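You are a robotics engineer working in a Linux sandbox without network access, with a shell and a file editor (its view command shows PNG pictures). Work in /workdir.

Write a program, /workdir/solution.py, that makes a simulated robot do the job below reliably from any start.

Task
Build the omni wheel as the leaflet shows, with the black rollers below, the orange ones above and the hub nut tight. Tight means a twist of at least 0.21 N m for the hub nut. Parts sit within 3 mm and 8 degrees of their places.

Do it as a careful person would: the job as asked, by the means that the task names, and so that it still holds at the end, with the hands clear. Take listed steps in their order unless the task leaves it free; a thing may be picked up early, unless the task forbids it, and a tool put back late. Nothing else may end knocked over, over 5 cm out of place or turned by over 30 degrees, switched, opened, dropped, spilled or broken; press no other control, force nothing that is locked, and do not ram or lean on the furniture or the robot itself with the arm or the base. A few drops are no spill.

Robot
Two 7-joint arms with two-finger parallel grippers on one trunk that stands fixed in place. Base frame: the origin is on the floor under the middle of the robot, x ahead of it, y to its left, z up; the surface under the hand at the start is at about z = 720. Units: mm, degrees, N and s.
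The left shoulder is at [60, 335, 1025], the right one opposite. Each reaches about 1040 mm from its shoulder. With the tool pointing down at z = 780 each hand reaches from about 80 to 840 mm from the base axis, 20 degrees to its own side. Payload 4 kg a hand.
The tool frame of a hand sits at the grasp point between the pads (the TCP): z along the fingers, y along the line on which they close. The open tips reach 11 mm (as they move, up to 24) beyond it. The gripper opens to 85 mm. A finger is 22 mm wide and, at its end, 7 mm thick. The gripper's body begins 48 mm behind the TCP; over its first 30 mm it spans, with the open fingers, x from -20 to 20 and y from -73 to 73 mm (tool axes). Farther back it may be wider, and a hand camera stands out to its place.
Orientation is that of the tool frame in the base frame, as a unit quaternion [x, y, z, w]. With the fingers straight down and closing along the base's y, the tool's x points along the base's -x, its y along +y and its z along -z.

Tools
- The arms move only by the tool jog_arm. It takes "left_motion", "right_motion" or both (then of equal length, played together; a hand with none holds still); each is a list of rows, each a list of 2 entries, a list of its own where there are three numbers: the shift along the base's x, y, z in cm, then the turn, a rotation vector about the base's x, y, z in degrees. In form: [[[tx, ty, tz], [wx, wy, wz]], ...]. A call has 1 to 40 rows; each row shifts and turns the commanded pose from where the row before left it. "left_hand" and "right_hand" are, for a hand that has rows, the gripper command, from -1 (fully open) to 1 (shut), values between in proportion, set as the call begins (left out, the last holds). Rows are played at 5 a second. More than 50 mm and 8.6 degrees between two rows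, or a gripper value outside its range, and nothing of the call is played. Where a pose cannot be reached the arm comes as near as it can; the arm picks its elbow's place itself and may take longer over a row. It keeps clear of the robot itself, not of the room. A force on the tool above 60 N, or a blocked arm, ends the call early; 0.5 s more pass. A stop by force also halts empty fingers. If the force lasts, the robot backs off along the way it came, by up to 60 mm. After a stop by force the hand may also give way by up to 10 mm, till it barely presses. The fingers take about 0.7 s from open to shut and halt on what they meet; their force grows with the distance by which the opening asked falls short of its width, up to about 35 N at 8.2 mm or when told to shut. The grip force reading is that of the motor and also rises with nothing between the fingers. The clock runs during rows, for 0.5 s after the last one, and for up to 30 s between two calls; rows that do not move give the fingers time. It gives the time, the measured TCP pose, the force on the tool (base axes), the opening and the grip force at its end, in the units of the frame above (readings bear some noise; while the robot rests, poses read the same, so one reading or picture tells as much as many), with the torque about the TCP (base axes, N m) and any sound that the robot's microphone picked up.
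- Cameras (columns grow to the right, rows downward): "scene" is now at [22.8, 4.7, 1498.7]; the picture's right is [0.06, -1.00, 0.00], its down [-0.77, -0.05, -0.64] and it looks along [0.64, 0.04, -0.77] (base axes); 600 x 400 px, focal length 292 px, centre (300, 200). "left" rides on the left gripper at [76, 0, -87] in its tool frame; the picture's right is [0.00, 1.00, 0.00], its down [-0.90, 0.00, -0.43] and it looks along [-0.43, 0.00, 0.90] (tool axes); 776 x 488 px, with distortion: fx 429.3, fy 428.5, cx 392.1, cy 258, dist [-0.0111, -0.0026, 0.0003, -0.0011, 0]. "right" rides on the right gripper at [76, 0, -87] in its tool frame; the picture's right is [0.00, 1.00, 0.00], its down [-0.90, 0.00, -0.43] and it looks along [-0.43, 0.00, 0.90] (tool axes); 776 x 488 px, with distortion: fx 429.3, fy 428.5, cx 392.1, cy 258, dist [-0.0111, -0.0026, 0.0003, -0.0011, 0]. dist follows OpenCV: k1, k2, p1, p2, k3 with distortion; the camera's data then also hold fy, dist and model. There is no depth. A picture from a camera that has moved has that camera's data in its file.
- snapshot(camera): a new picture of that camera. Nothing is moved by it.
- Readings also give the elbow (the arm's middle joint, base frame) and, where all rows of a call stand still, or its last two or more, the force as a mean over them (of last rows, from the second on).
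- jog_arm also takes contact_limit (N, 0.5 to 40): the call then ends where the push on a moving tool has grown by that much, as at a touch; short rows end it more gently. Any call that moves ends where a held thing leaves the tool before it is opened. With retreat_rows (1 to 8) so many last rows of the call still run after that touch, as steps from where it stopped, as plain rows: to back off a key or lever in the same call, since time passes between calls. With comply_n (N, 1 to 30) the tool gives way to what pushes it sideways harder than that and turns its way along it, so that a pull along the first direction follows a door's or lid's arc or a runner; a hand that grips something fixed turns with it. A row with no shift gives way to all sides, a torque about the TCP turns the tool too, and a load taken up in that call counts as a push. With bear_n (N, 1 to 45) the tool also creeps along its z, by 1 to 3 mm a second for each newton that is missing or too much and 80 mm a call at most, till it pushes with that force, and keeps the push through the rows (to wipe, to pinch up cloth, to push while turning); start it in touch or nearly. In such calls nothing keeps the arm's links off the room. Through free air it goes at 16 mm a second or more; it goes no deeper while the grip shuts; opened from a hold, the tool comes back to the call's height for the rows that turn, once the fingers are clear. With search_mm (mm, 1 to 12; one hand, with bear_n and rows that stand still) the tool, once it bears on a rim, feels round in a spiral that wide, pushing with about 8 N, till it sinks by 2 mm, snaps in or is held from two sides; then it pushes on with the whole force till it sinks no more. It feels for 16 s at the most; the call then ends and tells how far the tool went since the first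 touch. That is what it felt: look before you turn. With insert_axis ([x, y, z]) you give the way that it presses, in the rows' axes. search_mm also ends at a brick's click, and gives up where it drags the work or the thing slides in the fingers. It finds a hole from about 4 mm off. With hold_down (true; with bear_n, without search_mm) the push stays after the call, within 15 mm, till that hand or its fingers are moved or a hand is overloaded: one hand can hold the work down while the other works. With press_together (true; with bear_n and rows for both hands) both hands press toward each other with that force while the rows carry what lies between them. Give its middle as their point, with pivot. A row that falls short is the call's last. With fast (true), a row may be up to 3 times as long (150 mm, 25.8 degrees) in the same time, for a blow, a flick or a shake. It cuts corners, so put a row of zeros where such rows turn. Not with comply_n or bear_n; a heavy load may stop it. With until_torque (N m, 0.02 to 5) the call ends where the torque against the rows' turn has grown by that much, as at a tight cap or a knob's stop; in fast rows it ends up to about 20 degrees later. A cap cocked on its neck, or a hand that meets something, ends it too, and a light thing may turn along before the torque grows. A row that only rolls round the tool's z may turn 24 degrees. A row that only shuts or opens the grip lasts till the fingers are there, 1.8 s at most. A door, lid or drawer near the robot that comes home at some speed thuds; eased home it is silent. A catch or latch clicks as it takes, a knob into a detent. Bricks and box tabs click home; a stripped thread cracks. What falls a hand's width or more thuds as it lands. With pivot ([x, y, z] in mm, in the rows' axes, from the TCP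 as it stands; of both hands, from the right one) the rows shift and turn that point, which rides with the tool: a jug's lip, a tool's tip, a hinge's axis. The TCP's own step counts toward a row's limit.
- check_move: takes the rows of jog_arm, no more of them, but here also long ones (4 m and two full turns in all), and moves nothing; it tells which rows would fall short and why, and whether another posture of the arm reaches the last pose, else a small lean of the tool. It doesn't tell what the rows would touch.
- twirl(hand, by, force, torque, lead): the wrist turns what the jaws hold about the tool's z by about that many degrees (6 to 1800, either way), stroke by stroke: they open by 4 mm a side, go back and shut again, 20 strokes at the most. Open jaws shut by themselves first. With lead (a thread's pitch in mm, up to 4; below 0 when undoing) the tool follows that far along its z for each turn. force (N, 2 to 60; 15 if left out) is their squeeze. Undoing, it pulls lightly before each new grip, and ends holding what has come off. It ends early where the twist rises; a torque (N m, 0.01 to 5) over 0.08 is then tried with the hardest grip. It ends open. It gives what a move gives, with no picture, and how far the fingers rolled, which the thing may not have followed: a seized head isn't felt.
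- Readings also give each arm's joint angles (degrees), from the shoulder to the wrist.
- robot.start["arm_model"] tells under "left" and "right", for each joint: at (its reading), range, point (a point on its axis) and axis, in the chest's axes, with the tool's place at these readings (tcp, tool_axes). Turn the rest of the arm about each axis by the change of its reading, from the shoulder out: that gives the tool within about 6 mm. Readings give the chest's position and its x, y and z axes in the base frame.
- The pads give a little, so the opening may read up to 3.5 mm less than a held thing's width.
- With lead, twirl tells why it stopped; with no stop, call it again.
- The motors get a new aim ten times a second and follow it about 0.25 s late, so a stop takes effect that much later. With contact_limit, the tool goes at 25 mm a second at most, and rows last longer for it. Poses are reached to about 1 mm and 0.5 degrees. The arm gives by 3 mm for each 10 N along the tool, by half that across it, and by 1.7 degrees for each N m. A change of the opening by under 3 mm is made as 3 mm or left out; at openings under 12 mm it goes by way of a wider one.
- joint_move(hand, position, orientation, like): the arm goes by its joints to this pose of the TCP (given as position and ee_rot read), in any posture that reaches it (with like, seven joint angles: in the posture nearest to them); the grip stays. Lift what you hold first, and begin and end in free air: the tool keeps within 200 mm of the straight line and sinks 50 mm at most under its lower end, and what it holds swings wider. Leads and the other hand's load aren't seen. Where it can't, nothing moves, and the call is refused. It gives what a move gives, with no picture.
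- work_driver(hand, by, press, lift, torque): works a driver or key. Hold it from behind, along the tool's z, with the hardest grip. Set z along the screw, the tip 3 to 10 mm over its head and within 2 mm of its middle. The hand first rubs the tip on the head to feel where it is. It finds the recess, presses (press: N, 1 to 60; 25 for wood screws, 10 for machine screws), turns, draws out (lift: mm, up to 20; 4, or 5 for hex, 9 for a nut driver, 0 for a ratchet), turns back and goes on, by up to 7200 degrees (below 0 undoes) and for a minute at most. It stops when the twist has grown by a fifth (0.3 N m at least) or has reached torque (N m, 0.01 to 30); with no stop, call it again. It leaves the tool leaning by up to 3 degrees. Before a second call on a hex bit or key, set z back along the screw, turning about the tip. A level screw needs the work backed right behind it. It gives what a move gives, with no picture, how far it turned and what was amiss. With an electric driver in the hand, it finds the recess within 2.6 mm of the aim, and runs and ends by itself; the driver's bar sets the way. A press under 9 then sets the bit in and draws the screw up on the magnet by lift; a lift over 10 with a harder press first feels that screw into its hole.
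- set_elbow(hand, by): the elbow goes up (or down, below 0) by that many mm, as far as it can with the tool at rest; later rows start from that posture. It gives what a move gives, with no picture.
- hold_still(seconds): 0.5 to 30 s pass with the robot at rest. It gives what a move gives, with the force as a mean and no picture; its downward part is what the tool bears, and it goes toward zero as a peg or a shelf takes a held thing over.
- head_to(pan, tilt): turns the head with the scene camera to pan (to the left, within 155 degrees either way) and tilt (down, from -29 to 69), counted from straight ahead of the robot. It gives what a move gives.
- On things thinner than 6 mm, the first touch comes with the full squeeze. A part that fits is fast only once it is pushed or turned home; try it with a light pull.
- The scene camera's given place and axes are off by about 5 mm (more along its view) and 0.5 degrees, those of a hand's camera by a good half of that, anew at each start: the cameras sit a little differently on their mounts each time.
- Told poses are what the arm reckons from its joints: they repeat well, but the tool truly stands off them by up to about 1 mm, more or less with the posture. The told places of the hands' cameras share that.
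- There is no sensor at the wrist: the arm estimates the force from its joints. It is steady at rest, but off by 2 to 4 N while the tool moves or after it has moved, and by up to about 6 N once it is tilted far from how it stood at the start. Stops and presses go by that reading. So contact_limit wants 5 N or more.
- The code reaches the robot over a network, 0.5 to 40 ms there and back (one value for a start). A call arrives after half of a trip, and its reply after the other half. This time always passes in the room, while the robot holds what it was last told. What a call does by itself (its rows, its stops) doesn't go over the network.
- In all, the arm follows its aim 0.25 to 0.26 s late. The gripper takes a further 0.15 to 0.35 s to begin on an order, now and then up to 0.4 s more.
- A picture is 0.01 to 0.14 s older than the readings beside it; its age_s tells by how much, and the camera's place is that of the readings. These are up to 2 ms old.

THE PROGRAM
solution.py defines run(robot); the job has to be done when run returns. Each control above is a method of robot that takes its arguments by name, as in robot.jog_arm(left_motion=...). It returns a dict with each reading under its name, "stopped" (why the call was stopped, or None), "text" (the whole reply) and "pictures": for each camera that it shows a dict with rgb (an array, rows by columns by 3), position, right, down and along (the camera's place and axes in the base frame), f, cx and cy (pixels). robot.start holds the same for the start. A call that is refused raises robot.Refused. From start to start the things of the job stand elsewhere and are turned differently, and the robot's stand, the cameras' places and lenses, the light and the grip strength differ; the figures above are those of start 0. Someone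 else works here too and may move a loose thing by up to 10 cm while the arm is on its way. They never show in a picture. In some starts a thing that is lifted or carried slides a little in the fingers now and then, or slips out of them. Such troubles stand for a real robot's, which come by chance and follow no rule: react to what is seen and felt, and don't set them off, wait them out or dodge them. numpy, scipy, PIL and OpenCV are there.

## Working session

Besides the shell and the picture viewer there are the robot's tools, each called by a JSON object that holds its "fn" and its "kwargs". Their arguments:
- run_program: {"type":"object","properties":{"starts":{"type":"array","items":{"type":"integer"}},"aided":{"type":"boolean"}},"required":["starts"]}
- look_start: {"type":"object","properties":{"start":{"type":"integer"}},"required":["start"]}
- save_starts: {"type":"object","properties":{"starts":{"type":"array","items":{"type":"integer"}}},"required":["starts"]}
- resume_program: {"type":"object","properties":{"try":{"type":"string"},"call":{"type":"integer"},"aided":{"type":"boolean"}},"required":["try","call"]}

Start 0 reads:
time: 0.0
left_position: [411.8, 203.7, 1081.6]
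left_ee_rot: [0.0, 1.0, 0.0, 0.001]
left_wrist_force: [0.0, 0.0, 0.0]
left_moment: [0.0, 0.0, 0.0]
left_opening: 85.3
left_finger_force: 0.1
left_joint angles: [-5.2, 10.7, -30.2, 89.7, 5.4, 81.1, 154.7]
left_elbow: [134.0, 343.0, 1438.8]
right_position: [482.7, -249.3, 1059.9]
right_ee_rot: [0.0, 1.0, 0.0, 0.001]
right_wrist_force: [0.0, 0.0, 0.0]
right_moment: [0.0, 0.0, 0.0]
right_opening: 85.3
right_finger_force: 0.1
right_joint angles: [-28.8, 28.7, -64.0, 82.6, 25.7, 84.4, 145.2]
right_elbow: [227.8, -433.1, 1397.2]
chest position: [0.2, 0.2, 1025.0]
chest axes: [[1.0, 0.0004, 0.0], [-0.0004, 1.0, 0.0], [0.0, 0.0, 1.0]]
head pan, tilt: [3.4, 50.3]
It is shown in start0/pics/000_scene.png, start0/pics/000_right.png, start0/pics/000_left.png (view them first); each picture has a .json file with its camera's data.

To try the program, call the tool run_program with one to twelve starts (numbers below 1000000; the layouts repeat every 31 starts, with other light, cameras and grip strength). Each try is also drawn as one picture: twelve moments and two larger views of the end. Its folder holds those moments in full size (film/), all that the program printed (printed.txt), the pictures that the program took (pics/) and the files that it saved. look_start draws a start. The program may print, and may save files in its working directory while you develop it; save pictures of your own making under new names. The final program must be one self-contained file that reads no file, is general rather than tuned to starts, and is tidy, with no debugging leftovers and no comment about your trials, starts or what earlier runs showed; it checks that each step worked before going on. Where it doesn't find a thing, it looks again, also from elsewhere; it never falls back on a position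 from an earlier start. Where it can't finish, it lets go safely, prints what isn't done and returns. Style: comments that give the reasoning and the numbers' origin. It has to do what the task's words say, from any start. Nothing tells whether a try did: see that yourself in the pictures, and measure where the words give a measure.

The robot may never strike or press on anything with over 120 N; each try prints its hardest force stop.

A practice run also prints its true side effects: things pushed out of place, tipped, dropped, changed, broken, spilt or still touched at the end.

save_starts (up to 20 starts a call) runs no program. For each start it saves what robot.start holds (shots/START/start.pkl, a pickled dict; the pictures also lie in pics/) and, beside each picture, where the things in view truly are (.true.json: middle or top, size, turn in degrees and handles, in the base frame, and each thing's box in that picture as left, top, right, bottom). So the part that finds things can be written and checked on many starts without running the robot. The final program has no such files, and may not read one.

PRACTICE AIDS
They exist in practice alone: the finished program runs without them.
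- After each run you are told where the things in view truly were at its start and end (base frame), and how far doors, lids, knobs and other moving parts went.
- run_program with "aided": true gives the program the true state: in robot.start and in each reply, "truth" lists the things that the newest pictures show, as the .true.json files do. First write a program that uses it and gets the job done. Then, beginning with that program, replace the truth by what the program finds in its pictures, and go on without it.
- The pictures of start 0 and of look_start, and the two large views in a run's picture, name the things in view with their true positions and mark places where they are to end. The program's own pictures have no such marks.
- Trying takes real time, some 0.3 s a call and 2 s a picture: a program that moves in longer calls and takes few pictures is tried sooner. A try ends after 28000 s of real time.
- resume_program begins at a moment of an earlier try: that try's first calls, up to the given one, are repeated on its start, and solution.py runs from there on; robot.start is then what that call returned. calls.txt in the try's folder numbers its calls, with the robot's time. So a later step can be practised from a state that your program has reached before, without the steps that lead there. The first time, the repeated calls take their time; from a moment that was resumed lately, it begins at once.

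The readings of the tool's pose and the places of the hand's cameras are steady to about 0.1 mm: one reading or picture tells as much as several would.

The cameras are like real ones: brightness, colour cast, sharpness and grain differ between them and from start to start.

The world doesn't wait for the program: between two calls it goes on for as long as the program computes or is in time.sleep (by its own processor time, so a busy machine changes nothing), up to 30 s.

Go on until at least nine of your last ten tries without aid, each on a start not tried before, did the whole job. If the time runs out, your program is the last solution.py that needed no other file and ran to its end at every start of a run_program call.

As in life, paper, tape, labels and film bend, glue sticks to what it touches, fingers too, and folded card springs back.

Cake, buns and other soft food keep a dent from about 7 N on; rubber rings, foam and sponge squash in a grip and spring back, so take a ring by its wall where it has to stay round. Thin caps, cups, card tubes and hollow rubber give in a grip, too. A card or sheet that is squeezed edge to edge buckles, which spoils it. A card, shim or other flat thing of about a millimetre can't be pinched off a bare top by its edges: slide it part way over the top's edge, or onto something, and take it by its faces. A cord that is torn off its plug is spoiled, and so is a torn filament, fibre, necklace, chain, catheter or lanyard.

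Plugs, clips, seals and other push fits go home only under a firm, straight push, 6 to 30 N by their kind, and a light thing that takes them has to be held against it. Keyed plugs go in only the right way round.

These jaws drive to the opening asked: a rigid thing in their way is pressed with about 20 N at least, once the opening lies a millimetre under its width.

```bash
cd /workdir; ls -laR . | head -50; cat start0/pics/*.json; nproc; free -g; python3 -V
```

```text
.:
total 16
drwxr-xr-x  4 agent agent 4096 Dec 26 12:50 .
drwxr-xr-x 22 root  root  4096 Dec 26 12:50 ..
drwxr-xr-x  2 agent agent 4096 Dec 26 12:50 pics
drwxr-xr-x  3 agent agent 4096 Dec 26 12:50 start0

./pics:
total 8
drwxr-xr-x 2 agent agent 4096 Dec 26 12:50 .
drwxr-xr-x 4 agent agent 4096 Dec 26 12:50 ..

./start0:
total 12
drwxr-xr-x 3 agent agent 4096 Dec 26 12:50 .
drwxr-xr-x 4 agent agent 4096 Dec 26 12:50 ..
drwxr-xr-x 2 agent agent 4096 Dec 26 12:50 pics

./start0/pics:
total 1364
drwxr-xr-x 2 agent agent   4096 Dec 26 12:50 .
drwxr-xr-x 3 agent agent   4096 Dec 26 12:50 ..
-rw-r--r-- 1 agent agent    273 Jan  1  1970 000_left.json
-rw-r--r-- 1 agent agent 518699 Jan  1  1970 000_left.png
-rw-r--r-- 1 agent agent    275 Jan  1  1970 000_right.json
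-rw-r--r-- 1 agent agent 479571 Jan  1  1970 000_right.png
-rw-r--r-- 1 agent agent    193 Jan  1  1970 000_scene.json
-rw-r--r-- 1 agent agent 371723 Jan  1  1970 000_scene.png
{"position": [334.8, 203.4, 1168.5], "right": [0.0006, 1.0, -0.001], "down": [0.9019, -0.0001, 0.4319], "along": [0.4319, -0.0012, -0.9019], "f": 429.3, "cx": 392.1, "cy": 258.0, "fy": 428.5, "dist": [-0.0111, -0.0026, 0.0003, -0.0011, 0], "model": "radial", "age_s": 0.03}{"position": [406.6, -248.8, 1145.5], "right": [0.0004, 1.0, -0.0011], "down": [0.9018, 0.0001, 0.4322], "along": [0.4322, -0.0013, -0.9018], "f": 429.3, "cx": 392.1, "cy": 258.0, "fy": 428.5, "dist": [-0.0111, -0.0026, 0.0003, -0.0011, 0], "model": "radial", "age_s": 0.023}{"position": [22.8, 4.7, 1498.7], "right": [0.0605, -0.9982, 0.0], "down": [-0.7683, -0.0466, -0.6383], "along": [0.6372, 0.0386, -0.7698], "f": 291.6, "cx": 300.0, "cy": 200.0, "age_s": 0.034}2
               total        used        free      shared  buff/cache   available
Mem:               3           0           3           0           0           3
Swap:              0           0           0
Python 3.13.15
```

View /workdir/start0/pics/000_scene.png

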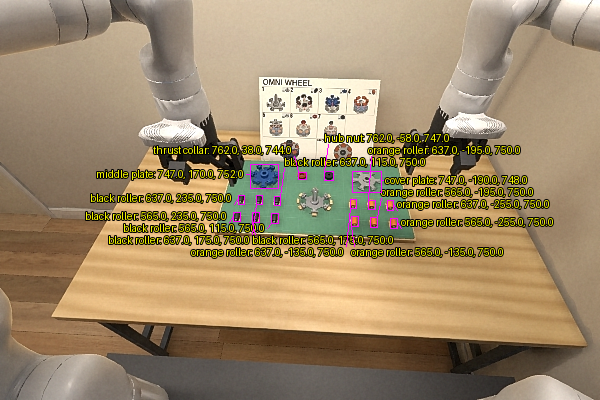

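View /workdir/start0/pics/000_right.png

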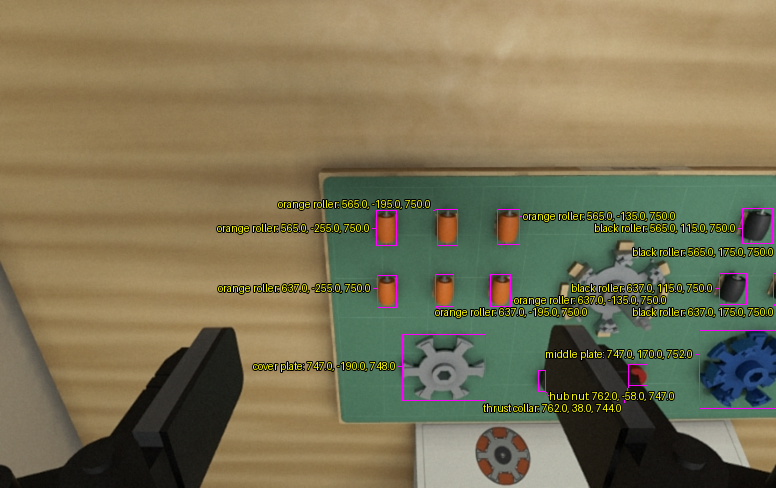

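View /workdir/start0/pics/000_left.png

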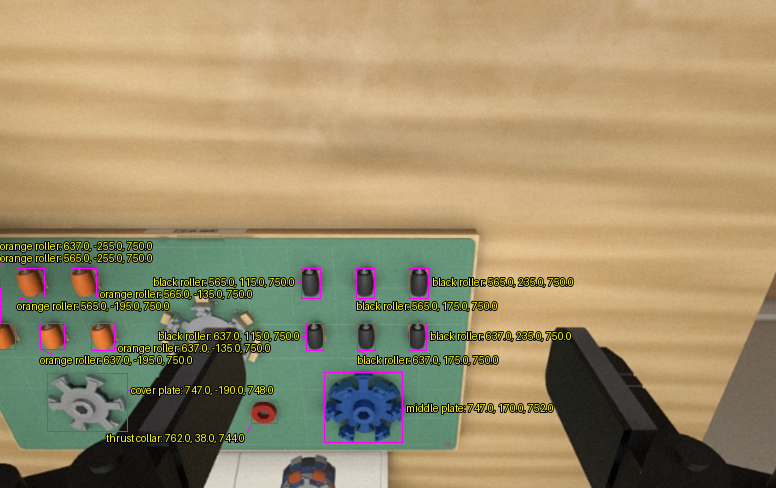

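{"fn": "save_starts", "kwargs": {"starts": [0,1,2,3,4,5,6,7,8,9,10,11,12,13,14,15]}}

```text
shots/0: start.pkl, pics/000_scene.true.json, pics/000_right.true.json, pics/000_left.true.json
shots/1: start.pkl, pics/000_scene.true.json, pics/000_right.true.json, pics/000_left.true.json
shots/2: start.pkl, pics/000_scene.true.json, pics/000_right.true.json, pics/000_left.true.json
shots/3: start.pkl, pics/000_scene.true.json, pics/000_right.true.json, pics/000_left.true.json
shots/4: start.pkl, pics/000_scene.true.json, pics/000_right.true.json, pics/000_left.true.json
shots/5: start.pkl, pics/000_scene.true.json, pics/000_right.true.json, pics/000_left.true.json
shots/6: start.pkl, pics/000_scene.true.json, pics/000_right.true.json, pics/000_left.true.json
shots/7: start.pkl, pics/000_scene.true.json, pics/000_right.true.json, pics/000_left.true.json
shots/8: start.pkl, pics/000_scene.true.json, pics/000_right.true.json, pics/000_left.true.json
shots/9: start.pkl, pics/000_scene.true.json, pics/000_right.true.json, pics/000_left.true.json
shots/10: start.pkl, pics/000_scene.true.json, pics/000_right.true.json, pics/000_left.true.json
shots/11: start.pkl, pics/000_scene.true.json, pics/000_right.true.json, pics/000_left.true.json
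shots/12: start.pkl, pics/000_scene.true.json, pics/000_right.true.json, pics/000_left.true.json
shots/13: start.pkl, pics/000_scene.true.json, pics/000_right.true.json, pics/000_left.true.json
shots/14: start.pkl, pics/000_scene.true.json, pics/000_right.true.json, pics/000_left.true.json
shots/15: start.pkl, pics/000_scene.true.json, pics/000_right.true.json, pics/000_left.true.json
```

{"fn": "look_start", "kwargs": {"start": 1}}

```text
time: 0.0
left_position: [503.9, 204.4, 988.2]
left_ee_rot: [-0.001, 1.0, 0.0, 0.001]
left_wrist_force: [0.0, 0.0, 0.0]
left_moment: [0.0, 0.0, 0.0]
left_opening: 85.2
left_finger_force: 0.0
left_joint angles: [-22.8, 40.8, -70.1, 86.1, 38.6, 80.1, 130.6]
left_elbow: [304.9, 443.9, 1347.0]
right_position: [435.8, -147.5, 1074.5]
right_ee_rot: [0.0, 1.0, 0.0, 0.001]
right_wrist_force: [0.0, 0.0, 0.0]
right_moment: [0.0, 0.0, 0.0]
right_opening: 85.2
right_finger_force: 0.0
right_joint angles: [-1.5, 18.6, -38.4, 83.1, 11.6, 82.2, 143.0]
right_elbow: [190.0, -340.2, 1425.0]
chest position: [-0.0, -0.0, 1024.8]
chest axes: [[1.0, 0.0004, 0.0], [-0.0004, 1.0, 0.0], [0.0, 0.0, 1.0]]
head pan, tilt: [16.8, 50.1]
pictures: runs/002_start1/pics/000_scene.png, runs/002_start1/pics/000_right.png, runs/002_start1/pics/000_left.png
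```

```bash
cd /workdir; cat shots/0/pics/000_scene.true.json; echo; ls shots/0/pics; python3 -c "
import pickle
s=pickle.load(open('shots/0/start.pkl','rb'))
for k,v in s.items():
    if k=='pictures':
        for c,p in v.items(): print(c,{a:(b if a!='rgb' else b.shape) for a,b in p.items()})
    else: print(k,':',v)
"; pip list 2>/dev/null
```

```text
{"time_s": 0.0, "things": [{"name": "black roller", "centre": [565.0, 115.0, 750.0], "size": [19.0, 36.0, 19.0], "yaw": -90.0, "tilt": 0, "foot_top_z": [740.0, 759.0], "box": [271, 213, 278, 223]}, {"name": "black roller", "centre": [565.0, 175.0, 750.0], "size": [19.0, 36.0, 19.0], "yaw": -90.0, "tilt": 0, "foot_top_z": [740.0, 759.0], "box": [252, 212, 259, 222]}, {"name": "black roller", "centre": [565.0, 235.0, 750.0], "size": [19.0, 36.0, 19.0], "yaw": -90.0, "tilt": 0, "foot_top_z": [740.0, 759.0], "box": [233, 212, 240, 221]}, {"name": "black roller", "centre": [637.0, 115.0, 750.0], "size": [19.0, 36.0, 19.0], "yaw": -90.0, "tilt": 0, "foot_top_z": [740.0, 759.0], "box": [274, 196, 280, 205]}, {"name": "black roller", "centre": [637.0, 175.0, 750.0], "size": [19.0, 36.0, 19.0], "yaw": -90.0, "tilt": 0, "foot_top_z": [740.0, 759.0], "box": [256, 195, 262, 204]}, {"name": "black roller", "centre": [637.0, 235.0, 750.0], "size": [19.0, 36.0, 19.0], "yaw": -90.0, "tilt": 0, "foot_top_z": [740.0, 759.0], "box": [238, 195, 244, 204]}, {"name": "orange roller", "centre": [565.0, -135.0, 750.0], "size": [19.0, 36.0, 19.0], "yaw": -90.0, "tilt": 0, "foot_top_z": [740.0, 759.0], "box": [351, 216, 358, 226]}, {"name": "orange roller", "centre": [565.0, -195.0, 750.0], "size": [19.0, 36.0, 19.0], "yaw": -90.0, "tilt": 0, "foot_top_z": [740.0, 759.0], "box": [370, 217, 377, 227]}, {"name": "orange roller", "centre": [565.0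, -255.0, 750.0], "size": [19.0, 36.0, 19.0], "yaw": -90.0, "tilt": 0, "foot_top_z": [740.0, 759.0], "box": [390, 218, 397, 228]}, {"name": "orange roller", "centre": [637.0, -135.0, 750.0], "size": [19.0, 36.0, 19.0], "yaw": -90.0, "tilt": 0, "foot_top_z": [740.0, 759.0], "box": [350, 199, 356, 208]}, {"name": "orange roller", "centre": [637.0, -195.0, 750.0], "size": [19.0, 36.0, 19.0], "yaw": -90.0, "tilt": 0, "foot_top_z": [740.0, 759.0], "box": [368, 200, 375, 209]}, {"name": "orange roller", "centre": [637.0, -255.0, 750.0], "size": [19.0, 36.0, 19.0], "yaw": -90.0, "tilt": 0, "foot_top_z": [740.0, 759.0], "box": [387, 200, 393, 210]}, {"name": "middle plate", "centre": [747.0, 170.0, 752.0], "size": [97.0, 97.0, 25.0], "yaw": -90.0, "tilt": 0, "foot_top_z": [740.0, 765.0], "box": [250, 164, 278, 188]}, {"name": "cover plate", "centre": [747.0, -190.0, 748.0], "size": [97.0, 93.0, 16.0], "yaw": -90.0, "tilt": 0, "foot_top_z": [740.0, 756.0], "box": [352, 171, 381, 192]}, {"name": "thrust collar", "centre": [762.0, 38.0, 744.0], "size": [32.0, 32.0, 9.0], "yaw": -90.0, "tilt": 0, "foot_top_z": [740.0, 749.0], "box": [298, 172, 306, 179]}, {"name": "hub nut", "centre": [762.0, -58.0, 747.0], "size": [32.0, 32.0, 14.0], "yaw": -90.0, "tilt": 0, "foot_top_z": [740.0, 754.0], "box": [324, 171, 333, 180]}]}
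000_left.json
000_left.png
000_left.true.json
000_right.json
000_right.png
000_right.true.json
000_scene.json
000_scene.png
000_scene.true.json
stopped : None
text : time: 0.0
left_position: [411.8, 203.7, 1081.6]
left_ee_rot: [0.0, 1.0, 0.0, 0.001]
left_wrist_force: [0.0, 0.0, 0.0]
left_moment: [0.0, 0.0, 0.0]
left_opening: 85.3
left_finger_force: 0.1
left_joint angles: [-5.2, 10.7, -30.2, 89.7, 5.4, 81.1, 154.7]
left_elbow: [134.0, 343.0, 1438.8]
right_position: [482.7, -249.3, 1059.9]
right_ee_rot: [0.0, 1.0, 0.0, 0.001]
right_wrist_force: [0.0, 0.0, 0.0]
right_moment: [0.0, 0.0, 0.0]
right_opening: 85.3
right_finger_force: 0.1
right_joint angles: [-28.8, 28.7, -64.0, 82.6, 25.7, 84.4, 145.2]
right_elbow: [227.8, -433.1, 1397.2]
chest position: [0.2, 0.2, 1025.0]
chest axes: [[1.0, 0.0004, 0.0], [-0.0004, 1.0, 0.0], [0.0, 0.0, 1.0]]
head pan, tilt: [3.4, 50.3]
time : 0.0
left_position : [411.8, 203.7, 1081.6]
left_ee_rot : [0.0, 1.0, 0.0, 0.001]
left_wrist_force : [0.0, 0.0, 0.0]
left_moment : [0.0, 0.0, 0.0]
left_opening : 85.3
left_finger_force : 0.1
left_joint angles : [-5.2, 10.7, -30.2, 89.7, 5.4, 81.1, 154.7]
left_elbow : [134.0, 343.0, 1438.8]
right_position : [482.7, -249.3, 1059.9]
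right_ee_rot : [0.0, 1.0, 0.0, 0.001]
right_wrist_force : [0.0, 0.0, 0.0]
right_moment : [0.0, 0.0, 0.0]
right_opening : 85.3
right_finger_force : 0.1
right_joint angles : [-28.8, 28.7, -64.0, 82.6, 25.7, 84.4, 145.2]
right_elbow : [227.8, -433.1, 1397.2]
chest position : [0.2, 0.2, 1025.0]
chest axes : [[1.0, 0.0004, 0.0], [-0.0004, 1.0, 0.0], [0.0, 0.0, 1.0]]
head pan, tilt : [3.4, 50.3]
scene {'position': array([  22.8,    4.7, 1498.7]), 'right': array([ 0.0605, -0.9982,  0.    ]), 'down': array([-0.7683, -0.0466, -0.6383]), 'along': array([ 0.6372,  0.0386, -0.7698]), 'f': 291.6, 'cx': 300.0, 'cy': 200.0, 'age_s': 0.034, 'rgb': (400, 600, 3)}
right {'position': array([ 406.6, -248.8, 1145.5]), 'right': array([ 4.0e-04,  1.0e+00, -1.1e-03]), 'down': array([9.018e-01, 1.000e-04, 4.322e-01]), 'along': array([ 0.4322, -0.0013, -0.9018]), 'f': 429.3, 'cx': 392.1, 'cy': 258.0, 'fy': 428.5, 'dist': array([-0.0111, -0.0026,  0.0003, -0.0011,  0.    ]), 'model': 'radial', 'age_s': 0.023, 'rgb': (488, 776, 3)}
left {'position': array([ 334.8,  203.4, 1168.5]), 'right': array([ 6.e-04,  1.e+00, -1.e-03]), 'down': array([ 9.019e-01, -1.000e-04,  4.319e-01]), 'along': array([ 0.4319, -0.0012, -0.9019]), 'f': 429.3, 'cx': 392.1, 'cy': 258.0, 'fy': 428.5, 'dist': array([-0.0111, -0.0026,  0.0003, -0.0011,  0.    ]), 'model': 'radial', 'age_s': 0.03, 'rgb': (488, 776, 3)}
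arm_model : {'left': {'at': [-5.23, 10.65, -30.2, 89.66, 5.42, 81.09, 154.69], 'range': [[-175.0, 175.0], [-126.0, 126.0], [-175.0, 175.0], [2.0, 145.0], [-175.0, 175.0], [-117.0, 117.0], [-175.0, 175.0]], 'point': [[60.0, 330.0, -128.4], [59.5, 335.4, 0.0], [97.7, 345.2, 206.8], [133.7, 343.0, 414.1], [317.2, 249.0, 382.6], [411.7, 204.0, 366.3], [411.8, 203.8, 198.9]], 'axis': [[0.0, 0.0, -1.0], [-0.0912, 0.9958, 0.0], [0.1841, 0.0169, 0.9828], [0.4136, 0.9057, -0.093], [0.8928, -0.4234, -0.1538], [0.4286, 0.9035, 0.0003], [0.0011, -0.0001, -1.0]], 'slides': [False, False, False, False, False, False, False], 'tcp': [411.9, 203.8, 56.8], 'tool_axes': [[-1.0, 0.0011, -0.0011], [0.0011, 1.0, -0.0001], [0.0011, -0.0001, -1.0]]}, 'right': {'at': [-28.82, 28.69, -63.97, 82.61, 25.74, 84.41, 145.22], 'range': [[-175.0, 175.0], [-126.0, 126.0], [-175.0, 175.0], [2.0, 145.0], [-175.0, 175.0], [-117.0, 117.0], [-175.0, 175.0]], 'point': [[60.0, -330.0, -128.4], [57.4, -334.7, 0.0], [142.8, -389.0, 184.6], [228.3, -432.8, 371.9], [395.7, -309.7, 354.6], [482.3, -249.5, 344.4], [482.5, -249.4, 176.9]], 'axis': [[0.0, 0.0, 1.0], [0.482, 0.8762, 0.0], [-0.4206, 0.2314, -0.8772], [-0.4791, 0.7645, 0.4314], [-0.8181, -0.5669, 0.0962], [-0.5697, 0.8219, -0.0011], [-0.0016, 0.0001, 1.0]], 'slides': [False, False, False, False, False, False, False], 'tcp': [482.7, -249.5, 34.9], 'tool_axes': [[-1.0, 0.0009, -0.0016], [0.0009, 1.0, -0.0001], [0.0016, -0.0001, -1.0]]}}
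```

View /workdir/runs/002_start1/pics/000_scene.png

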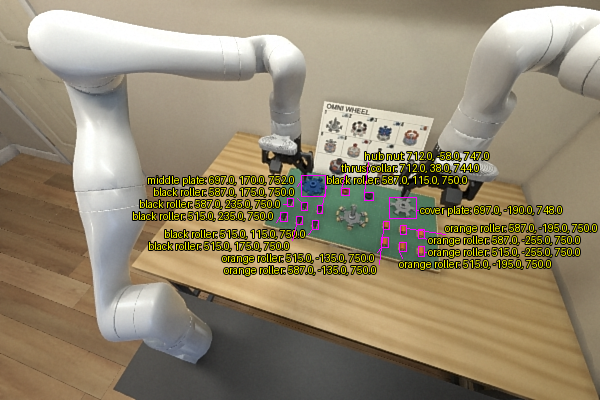

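{"fn": "save_starts", "kwargs": {"starts": [16,17,18,19]}}

```text
shots/16: start.pkl, pics/000_scene.true.json, pics/000_right.true.json, pics/000_left.true.json
shots/17: start.pkl, pics/000_scene.true.json, pics/000_right.true.json, pics/000_left.true.json
shots/18: start.pkl, pics/000_scene.true.json, pics/000_right.true.json, pics/000_left.true.json
shots/19: start.pkl, pics/000_scene.true.json, pics/000_right.true.json, pics/000_left.true.json
```

```bash
cd /workdir; cat > tab.py <<'E'
import json,glob,pickle
for s in range(31):
    try: t=json.load(open(f'shots/{s}/pics/000_scene.true.json'))['things']
    except: continue
    st=pickle.load(open(f'shots/{s}/start.pkl','rb'))
    print('start',s, st['left_position'],st['right_position'],st['head pan, tilt'], st['chest position'])
    for n in ['black roller','orange roller','middle plate','cover plate','thrust collar','hub nut']:
        print('   ',n,[(tuple(int(v) for v in x['centre']),int(x['yaw'])) for x in t if x['name']==n], [x['size'] for x in t if x['name']==n][:1])
    print('   other',[x for x in t if x['name'] not in ['black roller','orange roller','middle plate','cover plate','thrust collar','hub nut']])
E
python3 tab.py
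python3 -c "
from PIL import Image
W=Image.new('RGB',(2400,1600))
for s in range(16):
    W.paste(Image.open(f'shots/{s}/pics/000_scene.png'),((s%4)*600,(s//4)*400))
W.save('pics/all_scene.png')
"
```

```text
start 0 [411.8, 203.7, 1081.6] [482.7, -249.3, 1059.9] [3.4, 50.3] [0.2, 0.2, 1025.0]
    black roller [((565, 115, 750), -90), ((565, 175, 750), -90), ((565, 235, 750), -90), ((637, 115, 750), -90), ((637, 175, 750), -90), ((637, 235, 750), -90)] [[19.0, 36.0, 19.0]]
    orange roller [((565, -135, 750), -90), ((565, -195, 750), -90), ((565, -255, 750), -90), ((637, -135, 750), -90), ((637, -195, 750), -90), ((637, -255, 750), -90)] [[19.0, 36.0, 19.0]]
    middle plate [((747, 170, 752), -90)] [[97.0, 97.0, 25.0]]
    cover plate [((747, -190, 748), -90)] [[97.0, 93.0, 16.0]]
    thrust collar [((762, 38, 744), -90)] [[32.0, 32.0, 9.0]]
    hub nut [((762, -58, 747), -90)] [[32.0, 32.0, 14.0]]
   other []
start 1 [503.9, 204.4, 988.2] [435.8, -147.5, 1074.5] [16.8, 50.1] [-0.0, -0.0, 1024.8]
    black roller [((515, 115, 750), -90), ((515, 175, 750), -90), ((515, 235, 750), -90), ((587, 115, 750), -90), ((587, 175, 750), -90), ((587, 235, 750), -90)] [[19.0, 36.0, 19.0]]
    orange roller [((515, -135, 750), -90), ((515, -195, 750), -90), ((515, -255, 750), -90), ((587, -135, 750), -90), ((587, -195, 750), -90), ((587, -255, 750), -90)] [[19.0, 36.0, 19.0]]
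    middle plate [((697, 170, 752), -90)] [[97.0, 97.0, 25.0]]
    cover plate [((697, -190, 748), -90)] [[97.0, 93.0, 16.0]]
    thrust collar [((712, 38, 744), -90)] [[32.0, 32.0, 9.0]]
    hub nut [((712, -58, 747), -90)] [[32.0, 32.0, 14.0]]
   other []
start 2 [434.0, 149.8, 1071.2] [495.9, -223.6, 992.2] [5.9, 51.3] [-0.1, 0.1, 1024.8]
    black roller [((565, 115, 750), -90), ((565, 175, 750), -90), ((565, 235, 750), -90), ((637, 115, 750), -90), ((637, 175, 750), -90), ((637, 235, 750), -90)] [[19.0, 36.0, 19.0]]
    orange roller [((565, -135, 750), -90), ((565, -195, 750), -90), ((565, -255, 750), -90), ((637, -135, 750), -90), ((637, -195, 750), -90), ((637, -255, 750), -90)] [[19.0, 36.0, 19.0]]
    middle plate [((747, 170, 752), -90)] [[97.0, 97.0, 25.0]]
    cover plate [((747, -190, 748), -90)] [[97.0, 93.0, 16.0]]
    thrust collar [((762, 38, 744), -90)] [[32.0, 32.0, 9.0]]
    hub nut [((762, -58, 747), -90)] [[32.0, 32.0, 14.0]]
   other []
start 3 [475.7, 261.6, 1058.6] [523.9, -143.6, 1002.4] [7.3, 50.5] [0.1, 0.1, 1024.9]
    black roller [((565, 165, 750), -90), ((565, 225, 750), -90), ((565, 285, 750), -90), ((637, 165, 750), -90), ((637, 225, 750), -90), ((637, 285, 750), -90)] [[19.0, 36.0, 19.0]]
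    orange roller [((565, -85, 750), -90), ((565, -145, 750), -90), ((565, -205, 750), -90), ((637, -85, 750), -90), ((637, -145, 750), -90), ((637, -205, 750), -90)] [[19.0, 36.0, 19.0]]
    middle plate [((747, 220, 752), -90)] [[97.0, 97.0, 25.0]]
    cover plate [((747, -140, 748), -90)] [[97.0, 93.0, 16.0]]
    thrust collar [((762, 88, 744), -90)] [[32.0, 32.0, 9.0]]
    hub nut [((762, -8, 747), -90)] [[32.0, 32.0, 14.0]]
   other []
start 4 [462.0, 286.1, 1020.7] [526.9, -134.3, 985.1] [4.4, 49.3] [0.0, 0.1, 1024.7]
    black roller [((565, 215, 750), -90), ((565, 275, 750), -90), ((565, 335, 750), -90), ((637, 215, 750), -90), ((637, 275, 750), -90), ((637, 335, 750), -90)] [[19.0, 36.0, 19.0]]
    orange roller [((565, -35, 750), -90), ((565, -95, 750), -90), ((565, -155, 750), -90), ((637, -35, 750), -90), ((637, -95, 750), -90), ((637, -155, 750), -90)] [[19.0, 36.0, 19.0]]
    middle plate [((747, 270, 752), -90)] [[97.0, 97.0, 25.0]]
    cover plate [((747, -90, 748), -90)] [[97.0, 93.0, 16.0]]
    thrust collar [((762, 138, 744), -90)] [[32.0, 32.0, 9.0]]
    hub nut [((762, 42, 747), -90)] [[32.0, 32.0, 14.0]]
   other []
start 5 [509.6, 191.9, 993.0] [487.5, -240.4, 1023.0] [-0.3, 47.3] [0.1, 0.1, 1024.7]
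    black roller [((515, 115, 750), -90), ((515, 175, 750), -90), ((515, 235, 750), -90), ((587, 115, 750), -90), ((587, 175, 750), -90), ((587, 235, 750), -90)] [[19.0, 36.0, 19.0]]
    orange roller [((515, -135, 750), -90), ((515, -195, 750), -90), ((515, -255, 750), -90), ((587, -135, 750), -90), ((587, -195, 750), -90), ((587, -255, 750), -90)] [[19.0, 36.0, 19.0]]
    middle plate [((697, 170, 752), -90)] [[97.0, 97.0, 25.0]]
    cover plate [((697, -190, 748), -90)] [[97.0, 93.0, 16.0]]
    thrust collar [((712, 38, 744), -90)] [[32.0, 32.0, 9.0]]
    hub nut [((712, -58, 747), -90)] [[32.0, 32.0, 14.0]]
   other []
start 6 [529.7, 306.3, 988.1] [520.2, -155.1, 1000.0] [13.7, 50.8] [0.1, 0.0, 1024.8]
    black roller [((565, 165, 750), -90), ((565, 225, 750), -90), ((565, 285, 750), -90), ((637, 165, 750), -90), ((637, 225, 750), -90), ((637, 285, 750), -90)] [[19.0, 36.0, 19.0]]
    orange roller [((565, -85, 750), -90), ((565, -145, 750), -90), ((565, -205, 750), -90), ((637, -85, 750), -90), ((637, -145, 750), -90), ((637, -205, 750), -90)] [[19.0, 36.0, 19.0]]
    middle plate [((747, 220, 752), -90)] [[97.0, 97.0, 25.0]]
    cover plate [((747, -140, 748), -90)] [[97.0, 93.0, 16.0]]
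    thrust collar [((762, 88, 744), -90)] [[32.0, 32.0, 9.0]]
    hub nut [((762, -8, 747), -90)] [[32.0, 32.0, 14.0]]
   other []
start 7 [450.0, 94.0, 1040.6] [486.4, -242.6, 1068.0] [-8.4, 49.6] [0.0, 0.1, 1024.8]
    black roller [((565, 15, 750), -90), ((565, 75, 750), -90), ((565, 135, 750), -90), ((637, 15, 750), -90), ((637, 75, 750), -90), ((637, 135, 750), -90)] [[19.0, 36.0, 19.0]]
    orange roller [((565, -235, 750), -90), ((565, -295, 750), -90), ((565, -355, 750), -90), ((637, -235, 750), -90), ((637, -295, 750), -90), ((637, -355, 750), -90)] [[19.0, 36.0, 19.0]]
    middle plate [((747, 70, 752), -90)] [[97.0, 97.0, 25.0]]
    cover plate [((747, -290, 748), -90)] [[97.0, 93.0, 16.0]]
    thrust collar [((762, -62, 744), -90)] [[32.0, 32.0, 9.0]]
    hub nut [((762, -158, 747), -90)] [[32.0, 32.0, 14.0]]
   other []
start 8 [487.5, 240.0, 1049.7] [505.4, -199.8, 993.6] [5.0, 50.5] [0.2, 0.1, 1024.8]
    black roller [((565, 115, 750), -90), ((565, 175, 750), -90), ((565, 235, 750), -90), ((637, 115, 750), -90), ((637, 175, 750), -90), ((637, 235, 750), -90)] [[19.0, 36.0, 19.0]]
    orange roller [((565, -135, 750), -90), ((565, -195, 750), -90), ((565, -255, 750), -90), ((637, -135, 750), -90), ((637, -195, 750), -90), ((637, -255, 750), -90)] [[19.0, 36.0, 19.0]]
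    middle plate [((747, 170, 752), -90)] [[97.0, 97.0, 25.0]]
    cover plate [((747, -190, 748), -90)] [[97.0, 93.0, 16.0]]
    thrust collar [((762, 38, 744), -90)] [[32.0, 32.0, 9.0]]
    hub nut [((762, -58, 747), -90)] [[32.0, 32.0, 14.0]]
   other []
start 9 [558.2, 357.4, 1016.4] [435.7, -146.8, 1054.6] [14.1, 39.3] [-0.0, -0.1, 1024.8]
    black roller [((565, 215, 750), -90), ((565, 275, 750), -90), ((565, 335, 750), -90), ((637, 215, 750), -90), ((637, 275, 750), -90), ((637, 335, 750), -90)] [[19.0, 36.0, 19.0]]
    orange roller [((565, -35, 750), -90), ((565, -95, 750), -90), ((565, -155, 750), -90), ((637, -35, 750), -90), ((637, -95, 750), -90), ((637, -155, 750), -90)] [[19.0, 36.0, 19.0]]
    middle plate [((747, 270, 752), -90)] [[97.0, 97.0, 25.0]]
    cover plate [((747, -90, 748), -90)] [[97.0, 93.0, 16.0]]
    thrust collar [((762, 138, 744), -90)] [[32.0, 32.0, 9.0]]
    hub nut [((762, 42, 747), -90)] [[32.0, 32.0, 14.0]]
   other []
start 10 [498.7, 216.1, 991.2] [504.6, -202.9, 999.4] [-7.9, 50.5] [-0.0, -0.2, 1024.6]
    black roller [((565, 65, 750), -90), ((565, 125, 750), -90), ((565, 185, 750), -90), ((637, 65, 750), -90), ((637, 125, 750), -90), ((637, 185, 750), -90)] [[19.0, 36.0, 19.0]]
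    orange roller [((565, -185, 750), -90), ((565, -245, 750), -90), ((565, -305, 750), -90), ((637, -185, 750), -90), ((637, -245, 750), -90), ((637, -305, 750), -90)] [[19.0, 36.0, 19.0]]
    middle plate [((747, 120, 752), -90)] [[97.0, 97.0, 25.0]]
    cover plate [((747, -240, 748), -90)] [[97.0, 93.0, 16.0]]
    thrust collar [((762, -12, 744), -90)] [[32.0, 32.0, 9.0]]
    hub nut [((762, -108, 747), -90)] [[32.0, 32.0, 14.0]]
   other []
start 11 [501.8, 208.2, 1019.7] [475.5, -263.2, 1076.2] [-2.9, 51.4] [0.1, 0.0, 1025.0]
    black roller [((515, 65, 750), -90), ((515, 125, 750), -90), ((515, 185, 750), -90), ((587, 65, 750), -90), ((587, 125, 750), -90), ((587, 185, 750), -90)] [[19.0, 36.0, 19.0]]
    orange roller [((515, -185, 750), -90), ((515, -245, 750), -90), ((515, -305, 750), -90), ((587, -185, 750), -90), ((587, -245, 750), -90), ((587, -305, 750), -90)] [[19.0, 36.0, 19.0]]
    middle plate [((697, 120, 752), -90)] [[97.0, 97.0, 25.0]]
    cover plate [((697, -240, 748), -90)] [[97.0, 93.0, 16.0]]
    thrust collar [((712, -12, 744), -90)] [[32.0, 32.0, 9.0]]
    hub nut [((712, -108, 747), -90)] [[32.0, 32.0, 14.0]]
   other []
start 12 [515.6, 171.6, 1015.0] [417.4, -193.9, 1080.7] [-12.2, 51.0] [-0.1, 0.2, 1024.7]
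    black roller [((565, 65, 750), -90), ((565, 125, 750), -90), ((565, 185, 750), -90), ((637, 65, 750), -90), ((637, 125, 750), -90), ((637, 185, 750), -90)] [[19.0, 36.0, 19.0]]
    orange roller [((565, -185, 750), -90), ((565, -245, 750), -90), ((565, -305, 750), -90), ((637, -185, 750), -90), ((637, -245, 750), -90), ((637, -305, 750), -90)] [[19.0, 36.0, 19.0]]
    middle plate [((747, 120, 752), -90)] [[97.0, 97.0, 25.0]]
    cover plate [((747, -240, 748), -90)] [[97.0, 93.0, 16.0]]
    thrust collar [((762, -12, 744), -90)] [[32.0, 32.0, 9.0]]
    hub nut [((762, -108, 747), -90)] [[32.0, 32.0, 14.0]]
   other []
start 13 [434.6, 149.8, 1091.7] [515.6, -173.7, 1037.7] [6.9, 52.2] [0.0, 0.0, 1024.8]
    black roller [((565, 115, 750), -90), ((565, 175, 750), -90), ((565, 235, 750), -90), ((637, 115, 750), -90), ((637, 175, 750), -90), ((637, 235, 750), -90)] [[19.0, 36.0, 19.0]]
    orange roller [((565, -135, 750), -90), ((565, -195, 750), -90), ((565, -255, 750), -90), ((637, -135, 750), -90), ((637, -195, 750), -90), ((637, -255, 750), -90)] [[19.0, 36.0, 19.0]]
    middle plate [((747, 170, 752), -90)] [[97.0, 97.0, 25.0]]
    cover plate [((747, -190, 748), -90)] [[97.0, 93.0, 16.0]]
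    thrust collar [((762, 38, 744), -90)] [[32.0, 32.0, 9.0]]
    hub nut [((762, -58, 747), -90)] [[32.0, 32.0, 14.0]]
   other []
start 14 [480.1, 254.5, 1056.1] [522.1, -152.5, 1004.0] [3.4, 49.5] [0.0, -0.0, 1025.0]
    black roller [((565, 215, 750), -90), ((565, 275, 750), -90), ((565, 335, 750), -90), ((637, 215, 750), -90), ((637, 275, 750), -90), ((637, 335, 750), -90)] [[19.0, 36.0, 19.0]]
    orange roller [((565, -35, 750), -90), ((565, -95, 750), -90), ((565, -155, 750), -90), ((637, -35, 750), -90), ((637, -95, 750), -90), ((637, -155, 750), -90)] [[19.0, 36.0, 19.0]]
    middle plate [((747, 270, 752), -90)] [[97.0, 97.0, 25.0]]
    cover plate [((747, -90, 748), -90)] [[97.0, 93.0, 16.0]]
    thrust collar [((762, 138, 744), -90)] [[32.0, 32.0, 9.0]]
    hub nut [((762, 42, 747), -90)] [[32.0, 32.0, 14.0]]
   other []
start 15 [451.2, 89.5, 1079.9] [528.2, -336.7, 998.3] [-10.1, 58.6] [0.0, -0.1, 1024.9]
    black roller [((515, 15, 750), -90), ((515, 75, 750), -90), ((515, 135, 750), -90), ((587, 15, 750), -90), ((587, 75, 750), -90), ((587, 135, 750), -90)] [[19.0, 36.0, 19.0]]
    orange roller [((515, -235, 750), -90), ((515, -295, 750), -90), ((515, -355, 750), -90), ((587, -235, 750), -90), ((587, -295, 750), -90), ((587, -355, 750), -90)] [[19.0, 36.0, 19.0]]
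    middle plate [((697, 70, 752), -90)] [[97.0, 97.0, 25.0]]
    cover plate [((697, -290, 748), -90)] [[97.0, 93.0, 16.0]]
    thrust collar [((712, -62, 744), -90)] [[32.0, 32.0, 9.0]]
    hub nut [((712, -158, 747), -90)] [[32.0, 32.0, 14.0]]
   other []
start 16 [444.2, 117.7, 1075.4] [483.8, -248.8, 1046.5] [-29.4, 44.2] [-0.0, -0.0, 1024.8]
    black roller [((565, 15, 750), -90), ((565, 75, 750), -90), ((565, 135, 750), -90), ((637, 15, 750), -90), ((637, 75, 750), -90), ((637, 135, 750), -90)] [[19.0, 36.0, 19.0]]
    orange roller [((565, -235, 750), -90), ((565, -295, 750), -90), ((565, -355, 750), -90), ((637, -235, 750), -90), ((637, -295, 750), -90), ((637, -355, 750), -90)] [[19.0, 36.0, 19.0]]
    middle plate [((747, 70, 752), -90)] [[97.0, 97.0, 25.0]]
    cover plate [((747, -290, 748), -90)] [[97.0, 93.0, 16.0]]
    thrust collar [((762, -62, 744), -90)] [[32.0, 32.0, 9.0]]
    hub nut [((762, -158, 747), -90)] [[32.0, 32.0, 14.0]]
   other []
start 17 [513.2, 178.1, 1012.9] [481.1, -252.5, 1039.1] [12.0, 47.0] [-0.1, -0.1, 1024.9]
    black roller [((565, 115, 750), -90), ((565, 175, 750), -90), ((565, 235, 750), -90), ((637, 115, 750), -90), ((637, 175, 750), -90), ((637, 235, 750), -90)] [[19.0, 36.0, 19.0]]
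    orange roller [((565, -135, 750), -90), ((565, -195, 750), -90), ((565, -255, 750), -90), ((637, -135, 750), -90), ((637, -195, 750), -90), ((637, -255, 750), -90)] [[19.0, 36.0, 19.0]]
    middle plate [((747, 170, 752), -90)] [[97.0, 97.0, 25.0]]
    cover plate [((747, -190, 748), -90)] [[97.0, 93.0, 16.0]]
    thrust collar [((762, 38, 744), -90)] [[32.0, 32.0, 9.0]]
    hub nut [((762, -58, 747), -90)] [[32.0, 32.0, 14.0]]
   other []
start 18 [515.7, 284.2, 1025.2] [455.4, -65.2, 1084.9] [6.7, 49.1] [-0.1, 0.1, 1024.9]
    black roller [((565, 215, 750), -90), ((565, 275, 750), -90), ((565, 335, 750), -90), ((637, 215, 750), -90), ((637, 275, 750), -90), ((637, 335, 750), -90)] [[19.0, 36.0, 19.0]]
    orange roller [((565, -35, 750), -90), ((565, -95, 750), -90), ((565, -155, 750), -90), ((637, -35, 750), -90), ((637, -95, 750), -90), ((637, -155, 750), -90)] [[19.0, 36.0, 19.0]]
    middle plate [((747, 270, 752), -90)] [[97.0, 97.0, 25.0]]
    cover plate [((747, -90, 748), -90)] [[97.0, 93.0, 16.0]]
    thrust collar [((762, 138, 744), -90)] [[32.0, 32.0, 9.0]]
    hub nut [((762, 42, 747), -90)] [[32.0, 32.0, 14.0]]
   other []
start 19 [504.6, 201.6, 1019.0] [504.9, -289.6, 1009.9] [3.6, 46.1] [0.0, 0.0, 1024.8]
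    black roller [((565, 65, 750), -90), ((565, 125, 750), -90), ((565, 185, 750), -90), ((637, 65, 750), -90), ((637, 125, 750), -90), ((637, 185, 750), -90)] [[19.0, 36.0, 19.0]]
    orange roller [((565, -185, 750), -90), ((565, -245, 750), -90), ((565, -305, 750), -90), ((637, -185, 750), -90), ((637, -245, 750), -90), ((637, -305, 750), -90)] [[19.0, 36.0, 19.0]]
    middle plate [((747, 120, 752), -90)] [[97.0, 97.0, 25.0]]
    cover plate [((747, -240, 748), -90)] [[97.0, 93.0, 16.0]]
    thrust collar [((762, -12, 744), -90)] [[32.0, 32.0, 9.0]]
    hub nut [((762, -108, 747), -90)] [[32.0, 32.0, 14.0]]
   other []
```

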